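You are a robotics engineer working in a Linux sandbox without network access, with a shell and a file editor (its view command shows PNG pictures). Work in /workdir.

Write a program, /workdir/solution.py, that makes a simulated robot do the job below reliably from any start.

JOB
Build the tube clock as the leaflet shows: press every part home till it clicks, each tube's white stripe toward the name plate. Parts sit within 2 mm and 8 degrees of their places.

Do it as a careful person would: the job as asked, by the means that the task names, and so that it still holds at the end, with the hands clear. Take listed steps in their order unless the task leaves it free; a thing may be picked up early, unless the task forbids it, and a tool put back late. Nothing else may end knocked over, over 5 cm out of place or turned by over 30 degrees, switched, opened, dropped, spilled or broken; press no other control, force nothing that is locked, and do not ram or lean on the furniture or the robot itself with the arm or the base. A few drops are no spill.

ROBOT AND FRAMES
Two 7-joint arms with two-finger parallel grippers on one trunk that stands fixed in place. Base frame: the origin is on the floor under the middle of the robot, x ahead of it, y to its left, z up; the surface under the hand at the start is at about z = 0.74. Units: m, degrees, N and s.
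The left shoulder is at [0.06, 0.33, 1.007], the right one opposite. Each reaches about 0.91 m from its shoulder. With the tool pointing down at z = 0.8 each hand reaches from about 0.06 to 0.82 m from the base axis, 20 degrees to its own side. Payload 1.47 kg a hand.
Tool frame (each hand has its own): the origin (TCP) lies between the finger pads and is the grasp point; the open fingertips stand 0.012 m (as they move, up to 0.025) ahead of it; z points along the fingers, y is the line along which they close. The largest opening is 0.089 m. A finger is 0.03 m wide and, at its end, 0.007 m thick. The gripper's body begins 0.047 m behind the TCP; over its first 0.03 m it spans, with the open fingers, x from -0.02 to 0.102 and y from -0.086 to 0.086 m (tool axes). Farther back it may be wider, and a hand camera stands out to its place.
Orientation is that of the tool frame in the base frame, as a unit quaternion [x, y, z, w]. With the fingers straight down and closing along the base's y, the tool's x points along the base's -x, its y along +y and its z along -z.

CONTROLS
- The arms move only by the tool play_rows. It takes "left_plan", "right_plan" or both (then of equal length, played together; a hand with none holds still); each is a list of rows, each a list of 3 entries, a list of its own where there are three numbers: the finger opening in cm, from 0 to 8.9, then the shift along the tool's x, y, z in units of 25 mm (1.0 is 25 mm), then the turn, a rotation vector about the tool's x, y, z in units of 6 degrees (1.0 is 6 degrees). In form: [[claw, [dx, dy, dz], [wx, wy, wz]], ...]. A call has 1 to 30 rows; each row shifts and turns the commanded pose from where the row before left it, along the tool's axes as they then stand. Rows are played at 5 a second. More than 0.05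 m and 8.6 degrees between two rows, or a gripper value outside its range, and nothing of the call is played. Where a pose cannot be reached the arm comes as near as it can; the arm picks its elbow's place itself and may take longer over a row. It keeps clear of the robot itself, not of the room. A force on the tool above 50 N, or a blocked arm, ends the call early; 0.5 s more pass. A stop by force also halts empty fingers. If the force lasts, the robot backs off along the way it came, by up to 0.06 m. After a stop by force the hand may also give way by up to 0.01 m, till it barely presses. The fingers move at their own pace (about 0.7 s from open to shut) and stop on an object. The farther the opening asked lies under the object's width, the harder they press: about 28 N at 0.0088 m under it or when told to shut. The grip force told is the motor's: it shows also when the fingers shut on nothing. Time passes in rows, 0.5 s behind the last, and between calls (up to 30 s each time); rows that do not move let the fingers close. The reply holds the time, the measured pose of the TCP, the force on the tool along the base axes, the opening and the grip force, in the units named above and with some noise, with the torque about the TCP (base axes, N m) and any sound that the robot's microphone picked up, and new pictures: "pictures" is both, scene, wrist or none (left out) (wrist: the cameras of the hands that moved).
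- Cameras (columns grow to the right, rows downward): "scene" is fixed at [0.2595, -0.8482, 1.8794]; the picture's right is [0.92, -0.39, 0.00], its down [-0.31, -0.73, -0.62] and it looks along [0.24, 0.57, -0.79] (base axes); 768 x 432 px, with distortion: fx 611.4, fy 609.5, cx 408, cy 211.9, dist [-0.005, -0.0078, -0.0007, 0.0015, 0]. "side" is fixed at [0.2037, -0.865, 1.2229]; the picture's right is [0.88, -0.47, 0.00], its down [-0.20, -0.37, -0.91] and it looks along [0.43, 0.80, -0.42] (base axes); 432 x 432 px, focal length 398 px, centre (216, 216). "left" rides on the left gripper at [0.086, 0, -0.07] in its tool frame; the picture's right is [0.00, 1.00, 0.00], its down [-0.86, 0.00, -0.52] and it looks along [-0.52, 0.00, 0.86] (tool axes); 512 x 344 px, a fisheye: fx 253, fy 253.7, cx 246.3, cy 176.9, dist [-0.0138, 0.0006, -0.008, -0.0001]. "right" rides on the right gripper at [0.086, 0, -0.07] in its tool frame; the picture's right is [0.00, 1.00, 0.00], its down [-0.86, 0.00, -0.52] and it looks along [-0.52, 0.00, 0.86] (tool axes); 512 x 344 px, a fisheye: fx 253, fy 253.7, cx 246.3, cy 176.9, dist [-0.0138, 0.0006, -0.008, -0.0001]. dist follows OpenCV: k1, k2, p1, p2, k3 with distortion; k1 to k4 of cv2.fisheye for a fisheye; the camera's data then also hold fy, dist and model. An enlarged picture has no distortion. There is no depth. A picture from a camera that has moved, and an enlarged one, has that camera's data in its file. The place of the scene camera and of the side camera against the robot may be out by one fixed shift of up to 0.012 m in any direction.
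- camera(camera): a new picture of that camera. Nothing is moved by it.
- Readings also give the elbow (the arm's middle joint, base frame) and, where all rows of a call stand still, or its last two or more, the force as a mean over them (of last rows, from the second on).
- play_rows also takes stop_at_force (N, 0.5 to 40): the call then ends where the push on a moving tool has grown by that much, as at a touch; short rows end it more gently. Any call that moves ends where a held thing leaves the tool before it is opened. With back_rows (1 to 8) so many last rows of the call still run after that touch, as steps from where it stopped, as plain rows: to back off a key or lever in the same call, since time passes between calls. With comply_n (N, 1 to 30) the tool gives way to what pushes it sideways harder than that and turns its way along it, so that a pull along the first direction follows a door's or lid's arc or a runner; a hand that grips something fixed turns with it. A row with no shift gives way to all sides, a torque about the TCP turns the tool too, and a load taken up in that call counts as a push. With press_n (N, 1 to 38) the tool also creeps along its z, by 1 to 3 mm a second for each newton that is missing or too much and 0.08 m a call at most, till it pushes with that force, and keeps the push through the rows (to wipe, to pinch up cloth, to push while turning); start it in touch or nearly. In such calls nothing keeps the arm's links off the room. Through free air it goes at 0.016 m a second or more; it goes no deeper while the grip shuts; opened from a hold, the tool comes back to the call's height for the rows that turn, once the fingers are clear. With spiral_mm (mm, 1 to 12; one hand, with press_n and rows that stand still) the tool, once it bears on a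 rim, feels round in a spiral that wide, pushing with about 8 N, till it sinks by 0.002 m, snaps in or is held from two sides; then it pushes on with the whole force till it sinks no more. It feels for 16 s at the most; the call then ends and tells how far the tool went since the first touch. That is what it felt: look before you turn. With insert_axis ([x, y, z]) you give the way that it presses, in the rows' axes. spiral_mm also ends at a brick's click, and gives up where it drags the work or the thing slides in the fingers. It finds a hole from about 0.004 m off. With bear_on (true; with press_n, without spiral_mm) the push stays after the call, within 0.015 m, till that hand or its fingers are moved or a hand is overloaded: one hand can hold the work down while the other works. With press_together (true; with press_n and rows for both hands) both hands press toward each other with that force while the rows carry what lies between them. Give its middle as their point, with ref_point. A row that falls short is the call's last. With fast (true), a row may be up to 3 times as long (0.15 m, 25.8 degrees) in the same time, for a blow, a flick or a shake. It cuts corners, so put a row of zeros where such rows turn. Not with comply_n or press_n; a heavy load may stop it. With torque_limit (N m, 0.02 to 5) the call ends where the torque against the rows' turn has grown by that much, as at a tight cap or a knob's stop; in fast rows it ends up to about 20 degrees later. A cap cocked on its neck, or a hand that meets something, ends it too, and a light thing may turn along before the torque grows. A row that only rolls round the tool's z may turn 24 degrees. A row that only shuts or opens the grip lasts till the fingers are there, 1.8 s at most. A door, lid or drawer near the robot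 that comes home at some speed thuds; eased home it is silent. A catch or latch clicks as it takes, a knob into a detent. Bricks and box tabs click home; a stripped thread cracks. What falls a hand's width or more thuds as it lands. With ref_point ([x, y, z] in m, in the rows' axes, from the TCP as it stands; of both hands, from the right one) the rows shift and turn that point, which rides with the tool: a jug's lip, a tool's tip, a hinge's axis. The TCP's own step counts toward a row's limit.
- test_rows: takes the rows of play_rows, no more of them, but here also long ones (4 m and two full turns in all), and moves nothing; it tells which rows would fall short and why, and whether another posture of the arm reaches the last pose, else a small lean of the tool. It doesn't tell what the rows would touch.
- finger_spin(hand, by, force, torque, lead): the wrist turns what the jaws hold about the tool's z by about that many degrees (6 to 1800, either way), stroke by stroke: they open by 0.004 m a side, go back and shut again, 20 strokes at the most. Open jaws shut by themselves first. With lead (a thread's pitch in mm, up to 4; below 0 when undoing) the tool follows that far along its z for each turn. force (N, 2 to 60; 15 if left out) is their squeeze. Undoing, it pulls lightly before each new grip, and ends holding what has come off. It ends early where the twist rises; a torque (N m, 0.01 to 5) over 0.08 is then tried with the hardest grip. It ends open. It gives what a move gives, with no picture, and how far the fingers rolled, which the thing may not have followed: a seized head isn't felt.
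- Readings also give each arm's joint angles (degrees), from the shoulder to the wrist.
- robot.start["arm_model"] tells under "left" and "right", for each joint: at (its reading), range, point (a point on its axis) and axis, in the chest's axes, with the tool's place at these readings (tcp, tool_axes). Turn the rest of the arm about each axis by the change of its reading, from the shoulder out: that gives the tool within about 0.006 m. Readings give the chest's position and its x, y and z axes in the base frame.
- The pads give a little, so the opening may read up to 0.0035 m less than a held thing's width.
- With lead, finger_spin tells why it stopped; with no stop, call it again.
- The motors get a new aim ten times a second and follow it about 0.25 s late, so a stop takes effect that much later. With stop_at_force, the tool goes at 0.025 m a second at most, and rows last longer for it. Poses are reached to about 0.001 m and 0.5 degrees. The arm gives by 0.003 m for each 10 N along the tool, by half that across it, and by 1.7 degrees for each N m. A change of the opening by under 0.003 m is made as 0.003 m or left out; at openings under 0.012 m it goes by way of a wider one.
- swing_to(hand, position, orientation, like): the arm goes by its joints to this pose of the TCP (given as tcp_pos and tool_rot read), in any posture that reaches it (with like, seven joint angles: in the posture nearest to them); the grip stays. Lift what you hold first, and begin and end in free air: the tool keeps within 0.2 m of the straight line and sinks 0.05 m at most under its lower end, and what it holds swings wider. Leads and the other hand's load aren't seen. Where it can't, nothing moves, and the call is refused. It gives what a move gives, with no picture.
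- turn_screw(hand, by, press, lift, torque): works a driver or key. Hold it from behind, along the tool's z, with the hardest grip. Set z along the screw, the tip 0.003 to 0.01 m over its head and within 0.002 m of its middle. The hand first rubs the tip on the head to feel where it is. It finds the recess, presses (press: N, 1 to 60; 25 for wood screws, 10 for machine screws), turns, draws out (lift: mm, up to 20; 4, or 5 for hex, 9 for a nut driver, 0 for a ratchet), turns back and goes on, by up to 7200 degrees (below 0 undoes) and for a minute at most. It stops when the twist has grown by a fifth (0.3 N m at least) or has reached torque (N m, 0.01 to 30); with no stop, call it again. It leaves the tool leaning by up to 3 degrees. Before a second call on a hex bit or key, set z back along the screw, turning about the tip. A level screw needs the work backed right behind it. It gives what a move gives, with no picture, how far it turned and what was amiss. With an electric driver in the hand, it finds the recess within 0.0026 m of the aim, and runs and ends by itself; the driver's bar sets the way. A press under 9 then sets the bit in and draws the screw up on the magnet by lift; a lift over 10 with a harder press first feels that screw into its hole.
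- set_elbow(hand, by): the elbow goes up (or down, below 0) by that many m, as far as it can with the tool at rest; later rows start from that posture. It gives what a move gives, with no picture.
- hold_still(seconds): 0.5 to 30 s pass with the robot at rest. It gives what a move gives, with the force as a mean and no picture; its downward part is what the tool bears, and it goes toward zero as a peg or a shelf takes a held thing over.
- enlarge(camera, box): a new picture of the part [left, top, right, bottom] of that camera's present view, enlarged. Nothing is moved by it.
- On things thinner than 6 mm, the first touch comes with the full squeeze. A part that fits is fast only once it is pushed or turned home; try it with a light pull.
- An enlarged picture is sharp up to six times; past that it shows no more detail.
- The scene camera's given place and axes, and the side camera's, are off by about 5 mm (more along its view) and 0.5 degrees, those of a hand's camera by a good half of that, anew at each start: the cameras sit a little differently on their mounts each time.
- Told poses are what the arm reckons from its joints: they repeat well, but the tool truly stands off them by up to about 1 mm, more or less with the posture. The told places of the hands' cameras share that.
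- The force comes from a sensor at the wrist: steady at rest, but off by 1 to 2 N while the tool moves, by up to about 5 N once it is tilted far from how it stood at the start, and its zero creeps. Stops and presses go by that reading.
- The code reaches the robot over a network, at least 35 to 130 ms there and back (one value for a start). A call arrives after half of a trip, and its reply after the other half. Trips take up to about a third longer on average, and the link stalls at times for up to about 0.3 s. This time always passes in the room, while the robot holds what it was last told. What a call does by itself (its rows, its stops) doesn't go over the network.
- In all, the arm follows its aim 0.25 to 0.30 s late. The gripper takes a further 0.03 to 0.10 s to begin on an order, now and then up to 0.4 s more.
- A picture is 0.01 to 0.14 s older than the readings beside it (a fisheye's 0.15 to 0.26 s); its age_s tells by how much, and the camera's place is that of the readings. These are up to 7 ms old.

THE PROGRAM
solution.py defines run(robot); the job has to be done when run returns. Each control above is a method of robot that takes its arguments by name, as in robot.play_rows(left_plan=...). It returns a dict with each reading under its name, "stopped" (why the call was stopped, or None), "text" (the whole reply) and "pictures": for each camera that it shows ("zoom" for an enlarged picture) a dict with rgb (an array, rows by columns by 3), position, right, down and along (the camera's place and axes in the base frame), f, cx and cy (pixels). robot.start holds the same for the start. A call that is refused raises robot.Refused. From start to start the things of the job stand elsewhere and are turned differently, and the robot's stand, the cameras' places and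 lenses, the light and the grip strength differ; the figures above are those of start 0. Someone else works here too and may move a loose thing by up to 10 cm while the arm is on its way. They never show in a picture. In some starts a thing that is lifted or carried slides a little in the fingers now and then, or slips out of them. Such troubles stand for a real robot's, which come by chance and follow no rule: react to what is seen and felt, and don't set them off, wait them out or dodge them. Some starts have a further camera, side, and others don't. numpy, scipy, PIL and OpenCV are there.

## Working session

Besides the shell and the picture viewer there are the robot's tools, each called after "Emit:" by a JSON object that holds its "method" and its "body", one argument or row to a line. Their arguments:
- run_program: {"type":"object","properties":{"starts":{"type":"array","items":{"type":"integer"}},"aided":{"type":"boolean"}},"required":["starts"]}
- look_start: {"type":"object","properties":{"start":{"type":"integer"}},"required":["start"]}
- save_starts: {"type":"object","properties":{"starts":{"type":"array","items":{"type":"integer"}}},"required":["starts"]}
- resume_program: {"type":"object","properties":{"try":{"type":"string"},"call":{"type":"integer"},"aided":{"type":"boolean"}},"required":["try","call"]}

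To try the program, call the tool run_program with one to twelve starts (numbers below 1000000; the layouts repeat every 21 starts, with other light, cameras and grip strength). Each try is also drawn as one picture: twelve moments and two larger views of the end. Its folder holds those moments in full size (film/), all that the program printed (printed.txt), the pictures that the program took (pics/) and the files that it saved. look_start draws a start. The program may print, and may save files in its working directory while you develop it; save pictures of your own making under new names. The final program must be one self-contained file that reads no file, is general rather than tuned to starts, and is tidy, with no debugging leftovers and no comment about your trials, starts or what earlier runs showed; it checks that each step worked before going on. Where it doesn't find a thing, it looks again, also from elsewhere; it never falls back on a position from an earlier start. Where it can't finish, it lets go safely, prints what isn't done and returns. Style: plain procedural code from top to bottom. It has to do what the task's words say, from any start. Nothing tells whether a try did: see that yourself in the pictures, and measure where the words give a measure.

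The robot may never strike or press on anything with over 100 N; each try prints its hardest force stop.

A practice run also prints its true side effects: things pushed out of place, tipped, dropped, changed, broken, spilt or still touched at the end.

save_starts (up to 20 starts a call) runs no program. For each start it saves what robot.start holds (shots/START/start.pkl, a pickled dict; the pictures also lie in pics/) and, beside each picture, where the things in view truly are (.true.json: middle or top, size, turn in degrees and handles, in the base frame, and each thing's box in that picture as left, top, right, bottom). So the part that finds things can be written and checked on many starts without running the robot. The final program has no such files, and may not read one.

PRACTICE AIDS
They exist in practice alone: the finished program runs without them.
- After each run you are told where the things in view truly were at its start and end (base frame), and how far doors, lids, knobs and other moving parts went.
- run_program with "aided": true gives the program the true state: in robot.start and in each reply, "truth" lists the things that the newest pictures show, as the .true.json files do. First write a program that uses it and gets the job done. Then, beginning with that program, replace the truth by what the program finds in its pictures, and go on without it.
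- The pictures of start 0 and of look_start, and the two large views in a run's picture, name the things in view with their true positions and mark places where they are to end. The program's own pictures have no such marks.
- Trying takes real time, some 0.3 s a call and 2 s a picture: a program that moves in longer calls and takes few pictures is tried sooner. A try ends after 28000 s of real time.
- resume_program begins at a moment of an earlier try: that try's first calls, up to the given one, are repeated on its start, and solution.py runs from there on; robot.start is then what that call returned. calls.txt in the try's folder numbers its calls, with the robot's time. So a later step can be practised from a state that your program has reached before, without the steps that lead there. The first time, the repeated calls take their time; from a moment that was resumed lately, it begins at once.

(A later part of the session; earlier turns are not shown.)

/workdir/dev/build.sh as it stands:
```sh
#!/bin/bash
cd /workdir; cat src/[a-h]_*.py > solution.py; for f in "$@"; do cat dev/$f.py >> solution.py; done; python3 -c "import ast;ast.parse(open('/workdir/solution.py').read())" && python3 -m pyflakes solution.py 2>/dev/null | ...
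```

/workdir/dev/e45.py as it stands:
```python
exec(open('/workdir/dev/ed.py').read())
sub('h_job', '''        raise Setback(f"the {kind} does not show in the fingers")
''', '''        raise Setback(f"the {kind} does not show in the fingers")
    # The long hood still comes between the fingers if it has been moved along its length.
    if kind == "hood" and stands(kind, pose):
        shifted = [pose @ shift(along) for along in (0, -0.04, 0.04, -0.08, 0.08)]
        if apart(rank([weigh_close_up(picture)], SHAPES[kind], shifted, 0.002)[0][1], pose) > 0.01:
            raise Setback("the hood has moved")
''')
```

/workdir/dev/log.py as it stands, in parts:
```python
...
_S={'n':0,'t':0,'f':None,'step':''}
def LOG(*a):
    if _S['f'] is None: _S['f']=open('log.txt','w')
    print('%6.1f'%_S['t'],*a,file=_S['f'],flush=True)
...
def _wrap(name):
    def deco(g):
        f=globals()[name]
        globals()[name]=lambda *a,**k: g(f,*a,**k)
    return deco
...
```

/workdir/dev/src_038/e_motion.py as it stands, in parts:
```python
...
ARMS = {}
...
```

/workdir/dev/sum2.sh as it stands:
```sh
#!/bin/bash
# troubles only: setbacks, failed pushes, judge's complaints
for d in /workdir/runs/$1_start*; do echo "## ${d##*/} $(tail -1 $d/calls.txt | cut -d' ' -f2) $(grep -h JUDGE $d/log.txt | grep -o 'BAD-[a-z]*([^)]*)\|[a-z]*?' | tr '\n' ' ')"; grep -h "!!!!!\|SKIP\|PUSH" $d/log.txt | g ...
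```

```bash
cd /workdir; sed -i "s/sub('h_job'/sub('h_job.py'/" dev/e45.py; python3 dev/e45.py; grep -n "long hood" -A5 src/h_job.py; for r in 030_start43 030_start59 032_start71; do echo "## $r"; grep -n -B8 "fell short" runs/$r/log.txt | grep -v " fit \| search" | cut -c1-170; done; grep -n -i "refus" runs/033_start20/calls.txt runs/038_start138/calls.txt | head; sed -n 384,393p runs/038_start138/calls.txt
```

```text
134:    # The long hood still comes between the fingers if it has been moved along its length.
135-    if kind == "hood" and stands(kind, pose):
136-        shifted = [pose @ shift(along) for along in (0, -0.04, 0.04, -0.08, 0.08)]
137-        if apart(rank([weigh_close_up(picture)], SHAPES[kind], shifted, 0.002)[0][1], pose) > 0.01:
138-            raise Setback("the hood has moved")
139-    arm["load"] = dict(move, width=arm["gap"], held=held, taken=held, clicked=False, pinch=inverse(arm["tool"]) @ pinch,
## 030_start43
75- 376.4   match 1.37 #40 [ 441.54 -257.3   740.  ] yaw 139 tilt 0
78- 385.1   picked gap 40.0 [-0.05  0.   -0.09]
80- 405.9   hold hood #43 1.27 [ 0.  -0.1 -1.2  0.   0.1 -0.1]
81- 415.0   PUSH hood r  8:0.1(-0.7,0.4) 20:-1.1(-0.4,0.2)snap 2:-1.1(-0.4,0.2)
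82- 419.3 ===== knob -0.108
83: 420.5 !!!!! Setback('the right arm was held up: it fell short')
## 030_start59
140- 742.6   hold hood #79 1.04 [ 0.   0.2 -1.  -0.   0.1 -0.3]
141- 761.5   PUSH hood r  8:3.5(0.8,-1.1) w9:2.1(0.8,-0.4) 20:1.9(0.7,-0.4) 26:1.7(0.5,-0.4) w9:1.9(1.4,-2.1) 32:1.7(1.3,-1.9) 2:2.2(2.9,-2.2)
143- 769.7   SLIDE hood #81 0.99 [ 0.   0.4 -9.  -0.   0.1 -0.6]
144- 773.0   stop stopped in row 4 (right hand): the force on the tool changed by as much as  None z 0.8084 gap 0.0400 [-1.1, 2.0, -0.5]
145- 785.6   PUSH hood r  8:-2.2(-1.2,-0.3) 20:-5.6(-1.0,-0.1) 26:-5.6(-1.0,-0.1) w9:-5.7(-0.8,-1.7) 32:-6.1(-0.9,-1.9) 2:-5.8(-0.4,-2.6)
146- 789.2 !!!!! Setback('the hood did not click in')
147: 796.7 !!!!! in clear_hands Setback('the right arm was held up: it fell short')
## 032_start71
21-  80.8 ===== timer -0.01
22- 110.8   ident 1.12 #15 [661.67 522.86 740.  ] yaw -52 tilt 0
23- 110.8  PLAN timer left slant 0 w18 seat grasp [-2.   1.8 34. ] 0.2s
24- 120.6   match 1.46 #16 [661.67 522.86 740.  ] yaw -51 tilt 0
27- 130.8   picked gap 18.0 [ 0.65  0.   -0.1 ]
28: 140.4 !!!!! Setback('the left arm was held up: it fell short')
384 673.8 s hold_still
385 674.0 s enlarge
386 680.6 s play_rows
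387 683.7 s swing_to
388 690.5 s play_rows
389 696.0 s play_rows
390 696.9 s play_rows
391 697.9 s play_rows
392 702.0 s swing_to
393 703.1 s hold_still
```

```bash
cd /workdir; cat >> dev/log.py <<'E'
class _Proxy:
    def __init__(s,r): s._r=r
    def __getattr__(s,n):
        a=getattr(s._r,n)
        if n!='swing_to': return a
        def g(**k):
            try: return a(**k)
            except s._r.Refused as e:
                h=k['hand']; LOG('  REFUSED',_S['step'],h,str(e)[:160],'to',np.round(k['position'],3).tolist(),np.round(k['orientation'],3).tolist(),'like',np.round(k['like']).tolist(),'from',np.round(ARMS[h]['tool'][:3,3],3).tolist(),np.round(ARMS[h]['joints']).tolist()); raise
        return g
@_wrap('run')
def _(f,robot): return f(_Proxy(robot))
E
dev/build.sh log judge
```

```text
1691 solution.py
```

Emit:
{"method": "run_program", "body": {
  "starts": [149,150,151,152,153,154,155,156,157,158,159,160],
  "aided": true
}}

```text
start 149: the program ran to its end; ended at 326 s after 207 calls; force stops 0; side effects: clock logic is still touched; picture: runs/041_start149/film.png
truly, at the start (base frame, m): clock plinth middle [0.589, 0.02, 0.76], turned -90.0 degrees; logic module middle [0.74, 0.01, 0.748], turned -53.0 degrees; timer module middle [0.698, 0.17, 0.748], turned -158.0 degrees; power module middle [0.791, 0.119, 0.75], turned -92.0 degrees; buzzer module middle [0.748, 0.231, 0.749], turned -156.0 degrees; smoked hood middle [0.485, -0.424, 0.753], turned -164.0 degrees; brass knob middle [0.617, 0.222, 0.748], turned 59.0 degrees; brass knob middle [0.747, 0.159, 0.748], turned 86.0 degrees; dot lamp middle [0.453, 0.217, 0.762], turned -75.0 degrees; dot lamp middle [0.698, -0.081, 0.762], turned 13.0 degrees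; glow tube middle [0.635, 0.43, 0.771], turned 142.0 degrees; glow tube middle [0.715, 0.097, 0.771], turned -167.0 degrees; glow tube middle [0.473, -0.015, 0.771], turned -140.0 degrees; glow tube middle [0.76, -0.263, 0.771], turned -102.0 degrees; glow tube middle [0.741, -0.142, 0.771], turned -52.0 degrees; glow tube middle [0.579, -0.18, 0.771], turned 101.0 degrees
truly, at the end (base frame, m): clock plinth middle [0.588, 0.02, 0.76], turned -89.0 degrees; logic module middle [0.612, 0.074, 0.861], turned -90.0 degrees; timer module middle [0.614, 0.031, 0.772], turned -89.0 degrees; power module middle [0.791, 0.119, 0.75], turned -92.0 degrees; buzzer module middle [0.748, 0.231, 0.749], turned -156.0 degrees; smoked hood middle [0.485, -0.424, 0.753], turned -164.0 degrees; brass knob middle [0.617, 0.222, 0.748], turned 59.0 degrees; brass knob middle [0.747, 0.159, 0.748], turned 86.0 degrees; dot lamp middle [0.453, 0.217, 0.762], turned -75.0 degrees; dot lamp middle [0.698, -0.081, 0.762], turned 13.0 degrees; glow tube middle [0.635, 0.43, 0.771], turned 142.0 degrees; glow tube middle [0.715, 0.097, 0.771], turned -167.0 degrees; glow tube middle [0.473, -0.015, 0.771], turned -140.0 degrees; glow tube middle [0.76, -0.263, 0.771], turned -102.0 degrees; glow tube middle [0.741, -0.142, 0.771], turned -52.0 degrees; glow tube middle [0.579, -0.18, 0.771], turned 101.0 degrees
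Setback: the logic did not click in
Setback: a pose is out of reach
Setback: a pose is out of reach
Setback: a pose is out of reach
Setback: a pose is out of reach
Setback: a pose is out of reach
Setback: a pose is out of reach
Setback: a pose is out of reach
Setback: a pose is out of reach
Setback: a pose is out of reach
Setback: a pose is out of reach
Not done: logic, buzzer, power, hood, knob, knob, lamp, lamp, tube, tube, tube, tube, tube, tube

start 150: the program ran to its end; ended at 1490 s after 891 calls; force stops 0; side effects: none; picture: runs/041_start150/film.png
truly, at the start (base frame, m): clock plinth middle [0.464, 0.061, 0.76], turned -125.0 degrees; logic module middle [0.623, 0.422, 0.748], turned 106.0 degrees; timer module middle [0.474, 0.383, 0.748], turned 118.0 degrees; power module middle [0.443, 0.269, 0.75], turned -169.0 degrees; buzzer module middle [0.488, 0.329, 0.749], turned -84.0 degrees; smoked hood middle [0.505, -0.244, 0.753], turned 151.0 degrees; brass knob middle [0.801, 0.314, 0.748], turned -5.0 degrees; brass knob middle [0.663, -0.11, 0.748], turned 58.0 degrees; dot lamp middle [0.722, -0.016, 0.762], turned 143.0 degrees; dot lamp middle [0.6, -0.338, 0.762], turned -160.0 degrees; glow tube middle [0.673, 0.144, 0.771], turned -161.0 degrees; glow tube middle [0.735, 0.295, 0.771], turned -27.0 degrees; glow tube middle [0.59, 0.287, 0.771], turned -48.0 degrees; glow tube middle [0.65, 0.03, 0.771], turned 125.0 degrees; glow tube middle [0.656, -0.025, 0.771], turned 108.0 degrees; glow tube middle [0.77, -0.254, 0.771], turned 24.0 degrees
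truly, at the end (base frame, m): clock plinth middle [0.463, 0.061, 0.76], turned -125.0 degrees; logic module middle [0.515, 0.091, 0.772], turned -124.0 degrees; timer module middle [0.49, 0.055, 0.772], turned -125.0 degrees; power module middle [0.467, 0.022, 0.773], turned -124.0 degrees; buzzer module middle [0.447, -0.008, 0.772], turned -124.0 degrees; smoked hood middle [0.484, 0.047, 0.777], turned 55.0 degrees; brass knob middle [0.423, -0.042, 0.777], turned -132.0 degrees; brass knob middle [0.546, 0.136, 0.777], turned 63.0 degrees; dot lamp middle [0.416, 0.041, 0.786], turned -123.0 degrees; dot lamp middle [0.465, 0.112, 0.786], turned 2.0 degrees; glow tube middle [0.481, 0.135, 0.795], turned -124.0 degrees; glow tube middle [0.449, 0.089, 0.795], turned -125.0 degrees; glow tube middle [0.432, 0.064, 0.795], turned -123.0 degrees; glow tube middle [0.498, 0.16, 0.795], turned -125.0 degrees; glow tube middle [0.383, -0.006, 0.795], turned -125.0 degrees; glow tube middle [0.4, 0.018, 0.795], turned -125.0 degrees
Setback: the logic slipped
Setback: the buzzer slipped
Setback: the buzzer slipped
Setback: the fingers did not get the hood
The clock is built.

start 151: the program ran to its end; ended at 1287 s after 781 calls; force stops 0; side effects: none; picture: runs/041_start151/film.png
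truly, at the start (base frame, m): clock plinth middle [0.586, -0.039, 0.76], turned -88.0 degrees; logic module middle [0.792, 0.238, 0.748], turned -89.0 degrees; timer module middle [0.579, 0.181, 0.748], turned -141.0 degrees; power module middle [0.688, -0.025, 0.75], turned 130.0 degrees; buzzer module middle [0.438, 0.154, 0.749], turned -39.0 degrees; smoked hood middle [0.555, -0.412, 0.753], turned -97.0 degrees; brass knob middle [0.716, -0.146, 0.748], turned -140.0 degrees; brass knob middle [0.443, 0.045, 0.748], turned -39.0 degrees; dot lamp middle [0.716, 0.054, 0.762], turned -85.0 degrees; dot lamp middle [0.674, -0.092, 0.762], turned 72.0 degrees; glow tube middle [0.506, 0.309, 0.771], turned 10.0 degrees; glow tube middle [0.454, 0.343, 0.771], turned 65.0 degrees; glow tube middle [0.615, 0.25, 0.771], turned -151.0 degrees; glow tube middle [0.739, 0.012, 0.771], turned 32.0 degrees; glow tube middle [0.516, -0.213, 0.771], turned -110.0 degrees; glow tube middle [0.447, -0.101, 0.771], turned 106.0 degrees
truly, at the end (base frame, m): clock plinth middle [0.585, -0.04, 0.76], turned -88.0 degrees; logic module middle [0.609, 0.015, 0.772], turned -88.0 degrees; timer module middle [0.611, -0.029, 0.772], turned -87.0 degrees; power module middle [0.612, -0.069, 0.773], turned -88.0 degrees; buzzer module middle [0.614, -0.105, 0.772], turned -87.0 degrees; smoked hood middle [0.611, -0.039, 0.777], turned 92.0 degrees; brass knob middle [0.615, -0.147, 0.777], turned -176.0 degrees; brass knob middle [0.607, 0.069, 0.777], turned -84.0 degrees; dot lamp middle [0.557, 0.002, 0.786], turned -119.0 degrees; dot lamp middle [0.56, -0.084, 0.786], turned -132.0 degrees; glow tube middle [0.558, -0.026, 0.795], turned -88.0 degrees; glow tube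 middle [0.559, -0.056, 0.795], turned -87.0 degrees; glow tube middle [0.562, -0.142, 0.795], turned -88.0 degrees; glow tube middle [0.556, 0.03, 0.795], turned -88.0 degrees; glow tube middle [0.561, -0.112, 0.795], turned -88.0 degrees; glow tube middle [0.554, 0.06, 0.795], turned -88.0 degrees
Setback: the fingers did not get the buzzer
The clock is built.

start 152: the program ran to its end; ended at 1123 s after 679 calls; force stops 0; side effects: none; picture: runs/041_start152/film.png
truly, at the start (base frame, m): clock plinth middle [0.496, 0.044, 0.76], turned -170.0 degrees; logic module middle [0.547, 0.269, 0.748], turned -43.0 degrees; timer module middle [0.531, 0.355, 0.748], turned 49.0 degrees; power module middle [0.593, 0.198, 0.75], turned -80.0 degrees; buzzer module middle [0.768, 0.322, 0.749], turned 102.0 degrees; smoked hood middle [0.483, -0.315, 0.753], turned -120.0 degrees; brass knob middle [0.764, 0.188, 0.748], turned -55.0 degrees; brass knob middle [0.666, 0.162, 0.748], turned -160.0 degrees; dot lamp middle [0.668, 0.062, 0.762], turned -58.0 degrees; dot lamp middle [0.796, -0.338, 0.762], turned 123.0 degrees; glow tube middle [0.723, 0.068, 0.771], turned 124.0 degrees; glow tube middle [0.425, 0.222, 0.771], turned -137.0 degrees; glow tube middle [0.764, 0.271, 0.771], turned 21.0 degrees; glow tube middle [0.392, -0.126, 0.771], turned 142.0 degrees; glow tube middle [0.737, -0.175, 0.771], turned -168.0 degrees; glow tube middle [0.625, -0.121, 0.771], turned -111.0 degrees
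truly, at the end (base frame, m): clock plinth middle [0.496, 0.044, 0.76], turned -170.0 degrees; logic module middle [0.553, 0.027, 0.772], turned -170.0 degrees; timer module middle [0.51, 0.02, 0.772], turned -170.0 degrees; power module middle [0.471, 0.013, 0.773], turned -170.0 degrees; buzzer module middle [0.435, 0.007, 0.772], turned -169.0 degrees; smoked hood middle [0.5, 0.018, 0.777], turned 10.0 degrees; brass knob middle [0.394, -0.001, 0.777], turned 167.0 degrees; brass knob middle [0.607, 0.037, 0.777], turned 3.0 degrees; dot lamp middle [0.533, 0.078, 0.786], turned 67.0 degrees; dot lamp middle [0.449, 0.063, 0.786], turned -135.0 degrees; glow tube middle [0.476, 0.068, 0.795], turned -170.0 degrees; glow tube middle [0.561, 0.082, 0.795], turned -170.0 degrees; glow tube middle [0.59, 0.088, 0.795], turned -170.0 degrees; glow tube middle [0.506, 0.073, 0.795], turned -170.0 degrees; glow tube middle [0.392, 0.053, 0.795], turned -168.0 degrees; glow tube middle [0.421, 0.058, 0.795], turned -170.0 degrees
The clock is built.

start 153: the program ran to its end; ended at 1069 s after 677 calls; force stops 0; side effects: none; picture: runs/041_start153/film.png
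truly, at the start (base frame, m): clock plinth middle [0.547, 0.084, 0.76], turned -81.0 degrees; logic module middle [0.714, 0.057, 0.748], turned 57.0 degrees; timer module middle [0.41, 0.168, 0.748], turned -139.0 degrees; power module middle [0.632, 0.551, 0.75], turned 4.0 degrees; buzzer module middle [0.519, 0.315, 0.749], turned -142.0 degrees; smoked hood middle [0.517, -0.201, 0.753], turned -152.0 degrees; brass knob middle [0.708, -0.005, 0.748], turned 97.0 degrees; brass knob middle [0.807, -0.226, 0.748], turned -85.0 degrees; dot lamp middle [0.41, 0.285, 0.762], turned -70.0 degrees; dot lamp middle [0.679, 0.137, 0.762], turned -170.0 degrees; glow tube middle [0.805, 0.329, 0.771], turned -59.0 degrees; glow tube middle [0.629, 0.481, 0.771], turned 1.0 degrees; glow tube middle [0.756, 0.225, 0.771], turned 104.0 degrees; glow tube middle [0.485, -0.095, 0.771], turned -92.0 degrees; glow tube middle [0.763, -0.199, 0.771], turned 44.0 degrees; glow tube middle [0.682, -0.075, 0.771], turned 76.0 degrees
truly, at the end (base frame, m): clock plinth middle [0.545, 0.084, 0.76], turned -81.0 degrees; logic module middle [0.562, 0.142, 0.772], turned -81.0 degrees; timer module middle [0.569, 0.099, 0.772], turned -80.0 degrees; power module middle [0.575, 0.059, 0.773], turned -81.0 degrees; buzzer module middle [0.581, 0.023, 0.772], turned -80.0 degrees; smoked hood middle [0.57, 0.089, 0.777], turned 99.0 degrees; brass knob middle [0.553, 0.195, 0.777], turned -126.0 degrees; brass knob middle [0.588, -0.018, 0.777], turned -142.0 degrees; dot lamp middle [0.525, 0.037, 0.786], turned -148.0 degrees; dot lamp middle [0.511, 0.122, 0.786], turned -27.0 degrees; glow tube middle [0.535, -0.02, 0.795], turned -84.0 degrees; glow tube middle [0.507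, 0.15, 0.795], turned -81.0 degrees; glow tube middle [0.516, 0.095, 0.795], turned -81.0 degrees; glow tube middle [0.521, 0.065, 0.795], turned -81.0 degrees; glow tube middle [0.502, 0.18, 0.795], turned -81.0 degrees; glow tube middle [0.53, 0.01, 0.795], turned -81.0 degrees
The clock is built.

start 154: the program ran to its end; ended at 1163 s after 707 calls; force stops 0; side effects: none; picture: runs/041_start154/film.png
truly, at the start (base frame, m): clock plinth middle [0.46, -0.014, 0.76], turned 15.0 degrees; logic module middle [0.462, 0.22, 0.748], turned 63.0 degrees; timer module middle [0.783, 0.263, 0.748], turned -90.0 degrees; power module middle [0.43, -0.14, 0.75], turned 141.0 degrees; buzzer module middle [0.607, 0.33, 0.749], turned 46.0 degrees; smoked hood middle [0.708, -0.528, 0.753], turned -16.0 degrees; brass knob middle [0.791, 0.124, 0.748], turned 94.0 degrees; brass knob middle [0.762, 0.043, 0.748], turned 110.0 degrees; dot lamp middle [0.47, 0.287, 0.762], turned -165.0 degrees; dot lamp middle [0.675, -0.215, 0.762], turned 52.0 degrees; glow tube middle [0.525, 0.164, 0.771], turned -65.0 degrees; glow tube middle [0.691, -0.018, 0.771], turned 61.0 degrees; glow tube middle [0.779, 0.347, 0.771], turned 65.0 degrees; glow tube middle [0.475, -0.236, 0.771], turned 94.0 degrees; glow tube middle [0.597, -0.166, 0.771], turned 32.0 degrees; glow tube middle [0.554, -0.413, 0.771], turned 13.0 degrees
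truly, at the end (base frame, m): clock plinth middle [0.459, -0.015, 0.76], turned 15.0 degrees; logic module middle [0.4, -0.003, 0.772], turned 15.0 degrees; timer module middle [0.442, 0.008, 0.772], turned 16.0 degrees; power module middle [0.481, 0.018, 0.773], turned 15.0 degrees; buzzer module middle [0.516, 0.028, 0.772], turned 15.0 degrees; smoked hood middle [0.452, 0.011, 0.777], turned -165.0 degrees; brass knob middle [0.556, 0.038, 0.777], turned 86.0 degrees; brass knob middle [0.347, -0.017, 0.777], turned -62.0 degrees; dot lamp middle [0.507, -0.03, 0.786], turned 22.0 degrees; dot lamp middle [0.424, -0.052, 0.786], turned -146.0 degrees; glow tube middle [0.563, -0.015, 0.795], turned 18.0 degrees; glow tube middle [0.534, -0.022, 0.795], turned 15.0 degrees; glow tube middle [0.48, -0.037, 0.795], turned 15.0 degrees; glow tube middle [0.451, -0.044, 0.795], turned 16.0 degrees; glow tube middle [0.368, -0.067, 0.795], turned 14.0 degrees; glow tube middle [0.397, -0.059, 0.795], turned 15.0 degrees
The clock is built.

start 155: the program ran to its end; ended at 1235 s after 761 calls; force stops 0; side effects: none; picture: runs/041_start155/film.png
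truly, at the start (base frame, m): clock plinth middle [0.624, 0.019, 0.76], turned -90.0 degrees; logic module middle [0.742, 0.296, 0.748], turned 32.0 degrees; timer module middle [0.662, 0.523, 0.748], turned -53.0 degrees; power module middle [0.443, 0.027, 0.75], turned 141.0 degrees; buzzer module middle [0.525, 0.372, 0.749], turned -140.0 degrees; smoked hood middle [0.533, -0.379, 0.753], turned -146.0 degrees; brass knob middle [0.537, 0.217, 0.748], turned 169.0 degrees; brass knob middle [0.722, 0.137, 0.748], turned -81.0 degrees; dot lamp middle [0.702, 0.179, 0.762], turned 28.0 degrees; dot lamp middle [0.427, -0.226, 0.762], turned -144.0 degrees; glow tube middle [0.747, -0.073, 0.771], turned 115.0 degrees; glow tube middle [0.596, 0.213, 0.771], turned -150.0 degrees; glow tube middle [0.744, 0.418, 0.771], turned -78.0 degrees; glow tube middle [0.844, -0.254, 0.771], turned 124.0 degrees; glow tube middle [0.503, -0.102, 0.771], turned 101.0 degrees; glow tube middle [0.621, -0.17, 0.771], turned 3.0 degrees
truly, at the end (base frame, m): clock plinth middle [0.623, 0.019, 0.76], turned -90.0 degrees; logic module middle [0.649, 0.073, 0.772], turned -90.0 degrees; timer module middle [0.649, 0.029, 0.772], turned -90.0 degrees; power module middle [0.649, -0.011, 0.773], turned -90.0 degrees; buzzer module middle [0.649, -0.047, 0.772], turned -90.0 degrees; smoked hood middle [0.649, 0.019, 0.777], turned 90.0 degrees; brass knob middle [0.649, -0.089, 0.777], turned -142.0 degrees; brass knob middle [0.65, 0.127, 0.777], turned -7.0 degrees; dot lamp middle [0.596, 0.062, 0.786], turned -9.0 degrees; dot lamp middle [0.596, -0.024, 0.786], turned 122.0 degrees; glow tube middle [0.597, 0.12, 0.795], turned -90.0 degrees; glow tube middle [0.596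, -0.082, 0.795], turned -90.0 degrees; glow tube middle [0.596, -0.052, 0.795], turned -91.0 degrees; glow tube middle [0.596, 0.004, 0.795], turned -90.0 degrees; glow tube middle [0.597, 0.09, 0.795], turned -90.0 degrees; glow tube middle [0.596, 0.034, 0.795], turned -90.0 degrees
Setback: the fingers did not get the knob
The clock is built.

start 156: the program ran to its end; ended at 1008 s after 649 calls; force stops 0; side effects: none; picture: runs/041_start156/film.png
truly, at the start (base frame, m): clock plinth middle [0.517, 0.03, 0.76], turned 157.0 degrees; logic module middle [0.64, 0.455, 0.748], turned -3.0 degrees; timer module middle [0.714, 0.514, 0.748], turned -159.0 degrees; power module middle [0.506, 0.176, 0.75], turned 13.0 degrees; buzzer module middle [0.579, 0.472, 0.749], turned 11.0 degrees; smoked hood middle [0.456, -0.188, 0.753], turned 1.0 degrees; brass knob middle [0.695, 0.134, 0.748], turned -56.0 degrees; brass knob middle [0.794, -0.243, 0.748], turned -126.0 degrees; dot lamp middle [0.674, 0.238, 0.762], turned 21.0 degrees; dot lamp middle [0.727, -0.001, 0.762], turned -179.0 degrees; glow tube middle [0.55, 0.559, 0.771], turned -175.0 degrees; glow tube middle [0.626, 0.34, 0.771], turned 102.0 degrees; glow tube middle [0.609, 0.213, 0.771], turned 48.0 degrees; glow tube middle [0.77, -0.036, 0.771], turned 164.0 degrees; glow tube middle [0.569, -0.113, 0.771], turned 127.0 degrees; glow tube middle [0.654, -0.242, 0.771], turned 10.0 degrees
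truly, at the end (base frame, m): clock plinth middle [0.516, 0.03, 0.76], turned 157.0 degrees; logic module middle [0.556, -0.015, 0.772], turned 157.0 degrees; timer module middle [0.515, 0.002, 0.772], turned 157.0 degrees; power module middle [0.479, 0.018, 0.773], turned 158.0 degrees; buzzer module middle [0.445, 0.032, 0.772], turned 158.0 degrees; smoked hood middle [0.506, 0.006, 0.777], turned 157.0 degrees; brass knob middle [0.407, 0.048, 0.777], turned 117.0 degrees; brass knob middle [0.606, -0.036, 0.777], turned -140.0 degrees; dot lamp middle [0.566, 0.038, 0.786], turned -174.0 degrees; dot lamp middle [0.487, 0.072, 0.786], turned -105.0 degrees; glow tube middle [0.461, 0.082, 0.795], turned 159.0 degrees; glow tube middle [0.592, 0.028, 0.795], turned 158.0 degrees; glow tube middle [0.541, 0.049, 0.795], turned 158.0 degrees; glow tube middle [0.513, 0.061, 0.795], turned 157.0 degrees; glow tube middle [0.62, 0.016, 0.795], turned 158.0 degrees; glow tube middle [0.434, 0.094, 0.795], turned 157.0 degrees
The clock is built.

start 157: the program ran to its end; ended at 1021 s after 643 calls; force stops 0; side effects: none; picture: runs/041_start157/film.png
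truly, at the start (base frame, m): clock plinth middle [0.47, -0.061, 0.76], turned -170.0 degrees; logic module middle [0.598, 0.084, 0.748], turned 1.0 degrees; timer module middle [0.738, 0.11, 0.748], turned -50.0 degrees; power module middle [0.451, 0.123, 0.75], turned -110.0 degrees; buzzer module middle [0.614, 0.382, 0.749], turned -139.0 degrees; smoked hood middle [0.438, -0.35, 0.753], turned -84.0 degrees; brass knob middle [0.842, 0.152, 0.748], turned 149.0 degrees; brass knob middle [0.579, -0.182, 0.748], turned -44.0 degrees; dot lamp middle [0.744, 0.181, 0.762], turned 60.0 degrees; dot lamp middle [0.515, -0.308, 0.762], turned 38.0 degrees; glow tube middle [0.691, 0.028, 0.771], turned 15.0 degrees; glow tube middle [0.49, 0.327, 0.771], turned -40.0 degrees; glow tube middle [0.618, 0.151, 0.771], turned 76.0 degrees; glow tube middle [0.653, -0.071, 0.771], turned 87.0 degrees; glow tube middle [0.588, -0.396, 0.771], turned -126.0 degrees; glow tube middle [0.52, -0.269, 0.771], turned 26.0 degrees
truly, at the end (base frame, m): clock plinth middle [0.469, -0.062, 0.76], turned -171.0 degrees; logic module middle [0.526, -0.079, 0.772], turned -171.0 degrees; timer module middle [0.483, -0.086, 0.772], turned -170.0 degrees; power module middle [0.443, -0.092, 0.773], turned -171.0 degrees; buzzer module middle [0.408, -0.098, 0.773], turned -171.0 degrees; smoked hood middle [0.473, -0.087, 0.777], turned -171.0 degrees; brass knob middle [0.366, -0.105, 0.777], turned 58.0 degrees; brass knob middle [0.579, -0.07, 0.777], turned 152.0 degrees; dot lamp middle [0.422, -0.042, 0.786], turned 133.0 degrees; dot lamp middle [0.507, -0.028, 0.786], turned -131.0 degrees; glow tube middle [0.394, -0.047, 0.795], turned -171.0 degrees; glow tube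 middle [0.365, -0.052, 0.795], turned -170.0 degrees; glow tube middle [0.449, -0.038, 0.795], turned -168.0 degrees; glow tube middle [0.564, -0.019, 0.795], turned -169.0 degrees; glow tube middle [0.534, -0.023, 0.795], turned -171.0 degrees; glow tube middle [0.479, -0.033, 0.795], turned -171.0 degrees
The clock is built.

start 158: the program ran to its end; ended at 1181 s after 762 calls; force stops 0; side effects: none; picture: runs/041_start158/film.png
truly, at the start (base frame, m): clock plinth middle [0.529, -0.078, 0.76], turned 54.0 degrees; logic module middle [0.445, 0.406, 0.748], turned -79.0 degrees; timer module middle [0.524, 0.187, 0.748], turned 138.0 degrees; power module middle [0.573, 0.332, 0.75], turned -44.0 degrees; buzzer module middle [0.747, 0.182, 0.749], turned -27.0 degrees; smoked hood middle [0.447, -0.372, 0.753], turned 12.0 degrees; brass knob middle [0.584, 0.132, 0.748], turned -121.0 degrees; brass knob middle [0.742, -0.017, 0.748], turned 11.0 degrees; dot lamp middle [0.756, 0.062, 0.762], turned 106.0 degrees; dot lamp middle [0.612, -0.313, 0.762], turned 76.0 degrees; glow tube middle [0.423, 0.222, 0.771], turned -131.0 degrees; glow tube middle [0.722, 0.275, 0.771], turned 177.0 degrees; glow tube middle [0.469, 0.145, 0.771], turned 103.0 degrees; glow tube middle [0.713, -0.153, 0.771], turned -14.0 degrees; glow tube middle [0.548, -0.269, 0.771], turned 57.0 degrees; glow tube middle [0.732, -0.221, 0.771], turned 167.0 degrees
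truly, at the end (base frame, m): clock plinth middle [0.528, -0.078, 0.76], turned 54.0 degrees; logic module middle [0.475, -0.106, 0.772], turned 54.0 degrees; timer module middle [0.501, -0.07, 0.772], turned 55.0 degrees; power module middle [0.525, -0.038, 0.773], turned 54.0 degrees; buzzer module middle [0.546, -0.009, 0.772], turned 54.0 degrees; smoked hood middle [0.507, -0.062, 0.777], turned 54.0 degrees; brass knob middle [0.444, -0.15, 0.777], turned 74.0 degrees; brass knob middle [0.571, 0.025, 0.777], turned 29.0 degrees; dot lamp middle [0.575, -0.059, 0.786], turned 55.0 degrees; dot lamp middle [0.525, -0.128, 0.786], turned -155.0 degrees; glow tube middle [0.559, -0.081, 0.795], turned 52.0 degrees; glow tube middle [0.609, -0.012, 0.795], turned 56.0 degrees; glow tube middle [0.541, -0.106, 0.795], turned 54.0 degrees; glow tube middle [0.592, -0.036, 0.795], turned 54.0 degrees; glow tube middle [0.508, -0.151, 0.795], turned 54.0 degrees; glow tube middle [0.491, -0.175, 0.795], turned 54.0 degrees
The clock is built.

start 159: the program ran to its end; ended at 1148 s after 728 calls; force stops 0; side effects: none; picture: runs/041_start159/film.png
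truly, at the start (base frame, m): clock plinth middle [0.53, -0.056, 0.76], turned -85.0 degrees; logic module middle [0.739, -0.067, 0.748], turned -45.0 degrees; timer module middle [0.585, 0.328, 0.748], turned -174.0 degrees; power module middle [0.418, 0.126, 0.75], turned -154.0 degrees; buzzer module middle [0.558, 0.279, 0.749], turned 160.0 degrees; smoked hood middle [0.506, -0.411, 0.753], turned 170.0 degrees; brass knob middle [0.56, -0.316, 0.748], turned -178.0 degrees; brass knob middle [0.732, 0.116, 0.748], turned 116.0 degrees; dot lamp middle [0.553, 0.423, 0.762], turned 133.0 degrees; dot lamp middle [0.439, -0.306, 0.762], turned 44.0 degrees; glow tube middle [0.862, 0.34, 0.771], turned -134.0 degrees; glow tube middle [0.509, 0.163, 0.771], turned 77.0 degrees; glow tube middle [0.827, 0.199, 0.771], turned 118.0 degrees; glow tube middle [0.749, -0.393, 0.771], turned -29.0 degrees; glow tube middle [0.674, 0.042, 0.771], turned 75.0 degrees; glow tube middle [0.659, -0.436, 0.771], turned 123.0 degrees
truly, at the end (base frame, m): clock plinth middle [0.529, -0.057, 0.76], turned -85.0 degrees; logic module middle [0.55, 0.0, 0.772], turned -85.0 degrees; timer module middle [0.554, -0.044, 0.772], turned -85.0 degrees; power module middle [0.558, -0.084, 0.773], turned -85.0 degrees; buzzer module middle [0.561, -0.12, 0.772], turned -85.0 degrees; smoked hood middle [0.555, -0.054, 0.777], turned -85.0 degrees; brass knob middle [0.565, -0.162, 0.777], turned -43.0 degrees; brass knob middle [0.545, 0.053, 0.777], turned -155.0 degrees; dot lamp middle [0.498, -0.016, 0.786], turned -120.0 degrees; dot lamp middle [0.506, -0.102, 0.786], turned -51.0 degrees; glow tube middle [0.511, -0.16, 0.795], turned -85.0 degrees; glow tube middle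 [0.509, -0.13, 0.795], turned -84.0 degrees; glow tube middle [0.501, -0.044, 0.795], turned -86.0 degrees; glow tube middle [0.504, -0.074, 0.795], turned -85.0 degrees; glow tube middle [0.493, 0.042, 0.795], turned -84.0 degrees; glow tube middle [0.496, 0.012, 0.795], turned -85.0 degrees
Setback: the fingers did not get the buzzer
The clock is built.

start 160: the program ran to its end; ended at 904 s after 604 calls; force stops 0; side effects: none; picture: runs/041_start160/film.png
truly, at the start (base frame, m): clock plinth middle [0.448, 0.057, 0.76], turned -61.0 degrees; logic module middle [0.477, 0.373, 0.748], turned 68.0 degrees; timer module middle [0.511, 0.524, 0.748], turned 7.0 degrees; power module middle [0.746, 0.419, 0.75], turned -27.0 degrees; buzzer module middle [0.732, 0.142, 0.749], turned -10.0 degrees; smoked hood middle [0.583, -0.205, 0.753], turned -79.0 degrees; brass knob middle [0.751, -0.259, 0.748], turned -160.0 degrees; brass knob middle [0.455, 0.238, 0.748], turned 168.0 degrees; dot lamp middle [0.747, 0.184, 0.762], turned -128.0 degrees; dot lamp middle [0.462, -0.266, 0.762], turned 106.0 degrees; glow tube middle [0.633, 0.193, 0.771], turned -82.0 degrees; glow tube middle [0.638, 0.498, 0.771], turned -72.0 degrees; glow tube middle [0.684, 0.162, 0.771], turned 36.0 degrees; glow tube middle [0.76, -0.051, 0.771], turned -34.0 degrees; glow tube middle [0.592, 0.186, 0.771], turned -4.0 degrees; glow tube middle [0.516, -0.118, 0.771], turned 59.0 degrees
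truly, at the end (base frame, m): clock plinth middle [0.446, 0.056, 0.76], turned -61.0 degrees; logic module middle [0.443, 0.116, 0.772], turned -61.0 degrees; timer module middle [0.464, 0.077, 0.772], turned -61.0 degrees; power module middle [0.483, 0.042, 0.773], turned -62.0 degrees; buzzer module middle [0.5, 0.011, 0.772], turned -61.0 degrees; smoked hood middle [0.469, 0.068, 0.777], turned -61.0 degrees; brass knob middle [0.521, -0.026, 0.777], turned 87.0 degrees; brass knob middle [0.417, 0.163, 0.777], turned 156.0 degrees; dot lamp middle [0.402, 0.081, 0.786], turned 54.0 degrees; dot lamp middle [0.443, 0.005, 0.786], turned 104.0 degrees; glow tube middle [0.415, 0.056, 0.795], turned -61.0 degrees; glow tube middle [0.43, 0.03, 0.795], turned -62.0 degrees; glow tube middle [0.374, 0.132, 0.795], turned -62.0 degrees; glow tube middle [0.471, -0.046, 0.795], turned -64.0 degrees; glow tube middle [0.388, 0.105, 0.795], turned -61.0 degrees; glow tube middle [0.456, -0.019, 0.795], turned -57.0 degrees
The clock is built.
```

```bash
cd /workdir; dev/sum2.sh 041; cut -c1-230 runs/041_start149/log.txt | grep -v search | tail -60; grep -h REFUSED runs/041*/log.txt | cut -c1-400
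```

```text
## 041_start149 325.9 BAD-lo(0,-2,88,-1) BAD-bu(-274,137,-24,-67) BAD-po(-125,178,-24,-3) BAD-ho(442,-138,-24,-75) BAD-kn(-93,6,-30,0) BAD-kn(-244,134,-30,0) BAD-la(-156,-106,-24,0) BAD-la(60,134,-24,0) BAD-tu(26,154,-24,-78) BAD-tu(104,-90,-24,-51) BAD-tu(48,-90,-24,-51) BAD-tu(18,-90,-24,-51) BAD-tu(-38,-90,-24,-51) BAD-tu(99,14,-24,-170) 
 264.6 PUSH logic l 8:5.7 16:5.6 w16:5.2 w16:1.6 20:1.6 26:1.4 w16:1.3 32:1.0 2:0.9
 289.6 PUSH logic l 8:5.8 16:4.0 w16:3.9 w16:3.9 2:4.0
 314.7 PUSH logic l 8:5.4 16:5.2 w16:5.2 w16:5.1 2:6.5
 317.9 !!!!! Setback('the logic did not click in')
 318.6 !!!!! in clear_hands Setback('a pose is out of reach')
 319.4 !!!!! in clear_hands Setback('a pose is out of reach')
 320.2 !!!!! in clear_hands Setback('a pose is out of reach')
 321.0 !!!!! in clear_hands Setback('a pose is out of reach')
 321.8 !!!!! in clear_hands Setback('a pose is out of reach')
 322.6 !!!!! in clear_hands Setback('a pose is out of reach')
 323.4 !!!!! in clear_hands Setback('a pose is out of reach')
 324.2 !!!!! in clear_hands Setback('a pose is out of reach')
 325.1 !!!!! in clear_hands Setback('a pose is out of reach')
 325.9 !!!!! in clear_hands Setback('a pose is out of reach')
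## 041_start150 1489.9 
 185.6 !!!!! Setback('the logic slipped')
 368.5 !!!!! Setback('the buzzer slipped')
 519.3 !!!!! Setback('the buzzer slipped')
 768.0 !!!!! Setback('the fingers did not get the hood')
## 041_start151 1287.2 
 280.1 !!!!! Setback('the fingers did not get the buzzer')
## 041_start152 1122.8 
## 041_start153 1068.6 
## 041_start154 1163.2 
 210.7 PUSH timer l 8:5.7 16:5.3 w16:5.4 w16:5.3 2:5.9
## 041_start155 1234.3 
 408.9 !!!!! Setback('the fingers did not get the knob')
## 041_start156 1007.9 
## 041_start157 1021.1 
## 041_start158 1180.6 
## 041_start159 1148.1 
 235.3 !!!!! Setback('the fingers did not get the buzzer')
## 041_start160 903.5 
  60.0   fit 1.00 #13 [-1.45 -3.9  -0.33 -0.    0.    0.24] 
  60.0   fit 1.00 #13 [ 1.35 -3.83 -0.85  0.   -0.    0.01] 
  60.0   fit 0.98 #13 [ 0.32 -0.79 -1.13  0.    0.    0.13] 
  60.0   fit 1.00 #13 [-0.01  0.13 -0.    0.    0.   -0.41] [ 2.21  0.16  0.01  0.05 -0.59  0.24]
  60.0   fit 0.95 #13 [ 0.   -0.01 -0.   -0.    0.   -0.17] [ 0.45 -0.02 -0.06 -0.01 -0.13  0.13]
  84.6   fit 0.98 #16 [-0.34  0.81 -2.41  0.    0.    0.46] 
  84.6   fit 0.99 #16 [-0.18 -0.85 -2.57 -0.   -0.    0.5 ] 
  84.6   fit 1.00 #16 [ 1.48  0.01 -3.12  0.   -0.    0.46] 
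  84.6   fit 0.99 #16 [-0.02 -0.02 -0.   -0.    0.    0.08] [ 0.47  0.38 -0.13  0.08 -0.12 -0.12]
  84.6   fit 0.92 #16 [ 0.01 -0.02 -0.    0.    0.    0.06] [ 0.06  0.25  0.01  0.06 -0.   -0.07]
  84.6 ===== timer -0.01
 111.1   ident 1.12 #17 [697.26 169.42 740.  ] yaw -158 tilt 0
 111.1  PLAN timer left slant 0 w28 upright [0.53 0.25] tilt 0 grasp [-0.    0.   27.02] 0.3s
 119.6   match 1.46 #18 [697.26 169.42 740.  ] yaw -156 tilt 0
 119.6   fit 0.97 #18 [ 0.08 -0.16  0.   -0.    0.   -0.21] 
 119.6   fit 0.97 #18 [ 0.08 -0.16  0.   -0.    0.   -0.21] 
 128.6   picked gap 28.1 [ 0.55  0.   -0.02]
 141.7   hold timer #20 1.34 [-0.1  0.1  0.1  0.   0.1 -0. ]
 146.0   stop stopped in row 7 (left hand): the force on the tool changed by as much as w None z 0.7667 gap 0.0281 [-0.2, -0.1, 0.1]
 156.2   ident 1.13 #21 [531.66 254.32 740.  ] yaw -0 tilt 0
 156.2  PLAN timer left slant 0 w18 seat grasp [-2.   1.8 34. ] 0.2s
 163.6   match 1.43 #22 [531.66 254.32 740.  ] yaw 1 tilt 0
 163.6   fit 0.99 #22 [ 0.16  0.12  0.   -0.    0.   -0.11] 
 163.6   fit 0.99 #22 [ 0.16  0.12  0.   -0.    0.   -0.11] 
 172.8   picked gap 17.7 [0.72 0.   0.6 ]
 180.1   fit 1.00 #24 [ 0.    0.13 -0.   -0.   -0.    0.  ] 
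 183.3   hold timer #25 1.00 [ 0.4 -0.2  0.2 -0.   0.2  0.1]
 195.0   PUSH timer l  8:5.3(0.9,0.1) 16:3.9(-0.6,-0.1) w16:-0.5(0.0,0.4)snap 2:-0.4(-0.1,0.4)
 197.8 ===== logic -0.054
 209.0   ident 1.30 #26 [739.81  10.37 740.  ] yaw -53 tilt 0
 209.0  PLAN logic left slant 10 w17 seat grasp [ 0.84  1.6  36.23] 0.2s
 219.4   match 1.47 #27 [739.81  10.37 740.  ] yaw -53 tilt 0
 219.4   fit 0.92 #27 [-0.22 -0.3  -0.   -0.   -0.   -0.17] 
 219.4   fit 0.92 #27 [-0.22 -0.3  -0.   -0.   -0.   -0.17] 
 229.5   picked gap 16.8 [-0.06  0.    0.27]
 236.8   fit 1.00 #29 [ 0.32  0.13 -0.   -0.   -0.    0.06] 
 240.8   hold logic #30 0.90 [-0.  -0.1  0.  -0.1  0.2 -0. ]
 264.6   PUSH logic l  8:5.7(0.6,0.5) 16:5.6(0.7,0.6) w16:5.2(0.7,-0.0) w16:1.6(-0.7,-0.0) 20:1.6(-0.7,0.0) 26:1.4(-0.7,0.2) w16:1.3(-1.0,0.0) 32:1.0(-1.1,0.2) 2:0.9(-2.9,-1.0)
 270.1   fit 1.00 #31 [-0.37 -0.78 -0.   -0.   -0.    0.37] 
 273.2   SLIDE logic #32 0.74 [-1.2  0.1  1.1 -0.3 -9.6 -0.4]
 289.6   PUSH logic l  8:5.8(1.3,-0.6) 16:4.0(0.9,-0.2) w16:3.9(0.8,-0.1) w16:3.9(0.9,0.0) 2:4.0(0.2,-0.4)
 296.6   fit 1.00 #33 [-0.12 -0.57  0.   -0.   -0.    0.12] 
 299.8   SLIDE logic #34 0.63 [ -1.7  -0.1   1.7  -0.3 -13.   -0.3]
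 314.7   PUSH logic l  8:5.4(0.6,-0.6) 16:5.2(0.7,-0.3) w16:5.2(0.9,0.1) w16:5.1(1.1,0.2) 2:6.5(-1.4,0.0)
 317.9 !!!!! Setback('the logic did not click in')
 318.6 !!!!! in clear_hands Setback('a pose is out of reach')
 319.4 !!!!! in clear_hands Setback('a pose is out of reach')
 320.2 !!!!! in clear_hands Setback('a pose is out of reach')
 321.0 !!!!! in clear_hands Setback('a pose is out of reach')
 321.8 !!!!! in clear_hands Setback('a pose is out of reach')
 322.6 !!!!! in clear_hands Setback('a pose is out of reach')
 323.4 !!!!! in clear_hands Setback('a pose is out of reach')
 324.2 !!!!! in clear_hands Setback('a pose is out of reach')
 325.1 !!!!! in clear_hands Setback('a pose is out of reach')
 325.9 !!!!! in clear_hands Setback('a pose is out of reach')
 325.9 JUDGE plinth moved 1 mm 1 deg; BAD-lo(0,-2,88,-1) BAD-bu(-274,137,-24,-67) BAD-po(-125,178,-24,-3) BAD-ho(442,-138,-24,-75) BAD-kn(-93,6,-30,0) BAD-kn(-244,134,-30,0) BAD-la(-156,-106,-24,0) BAD-la(60,134,-24,0) BAD-tu(26,1
```

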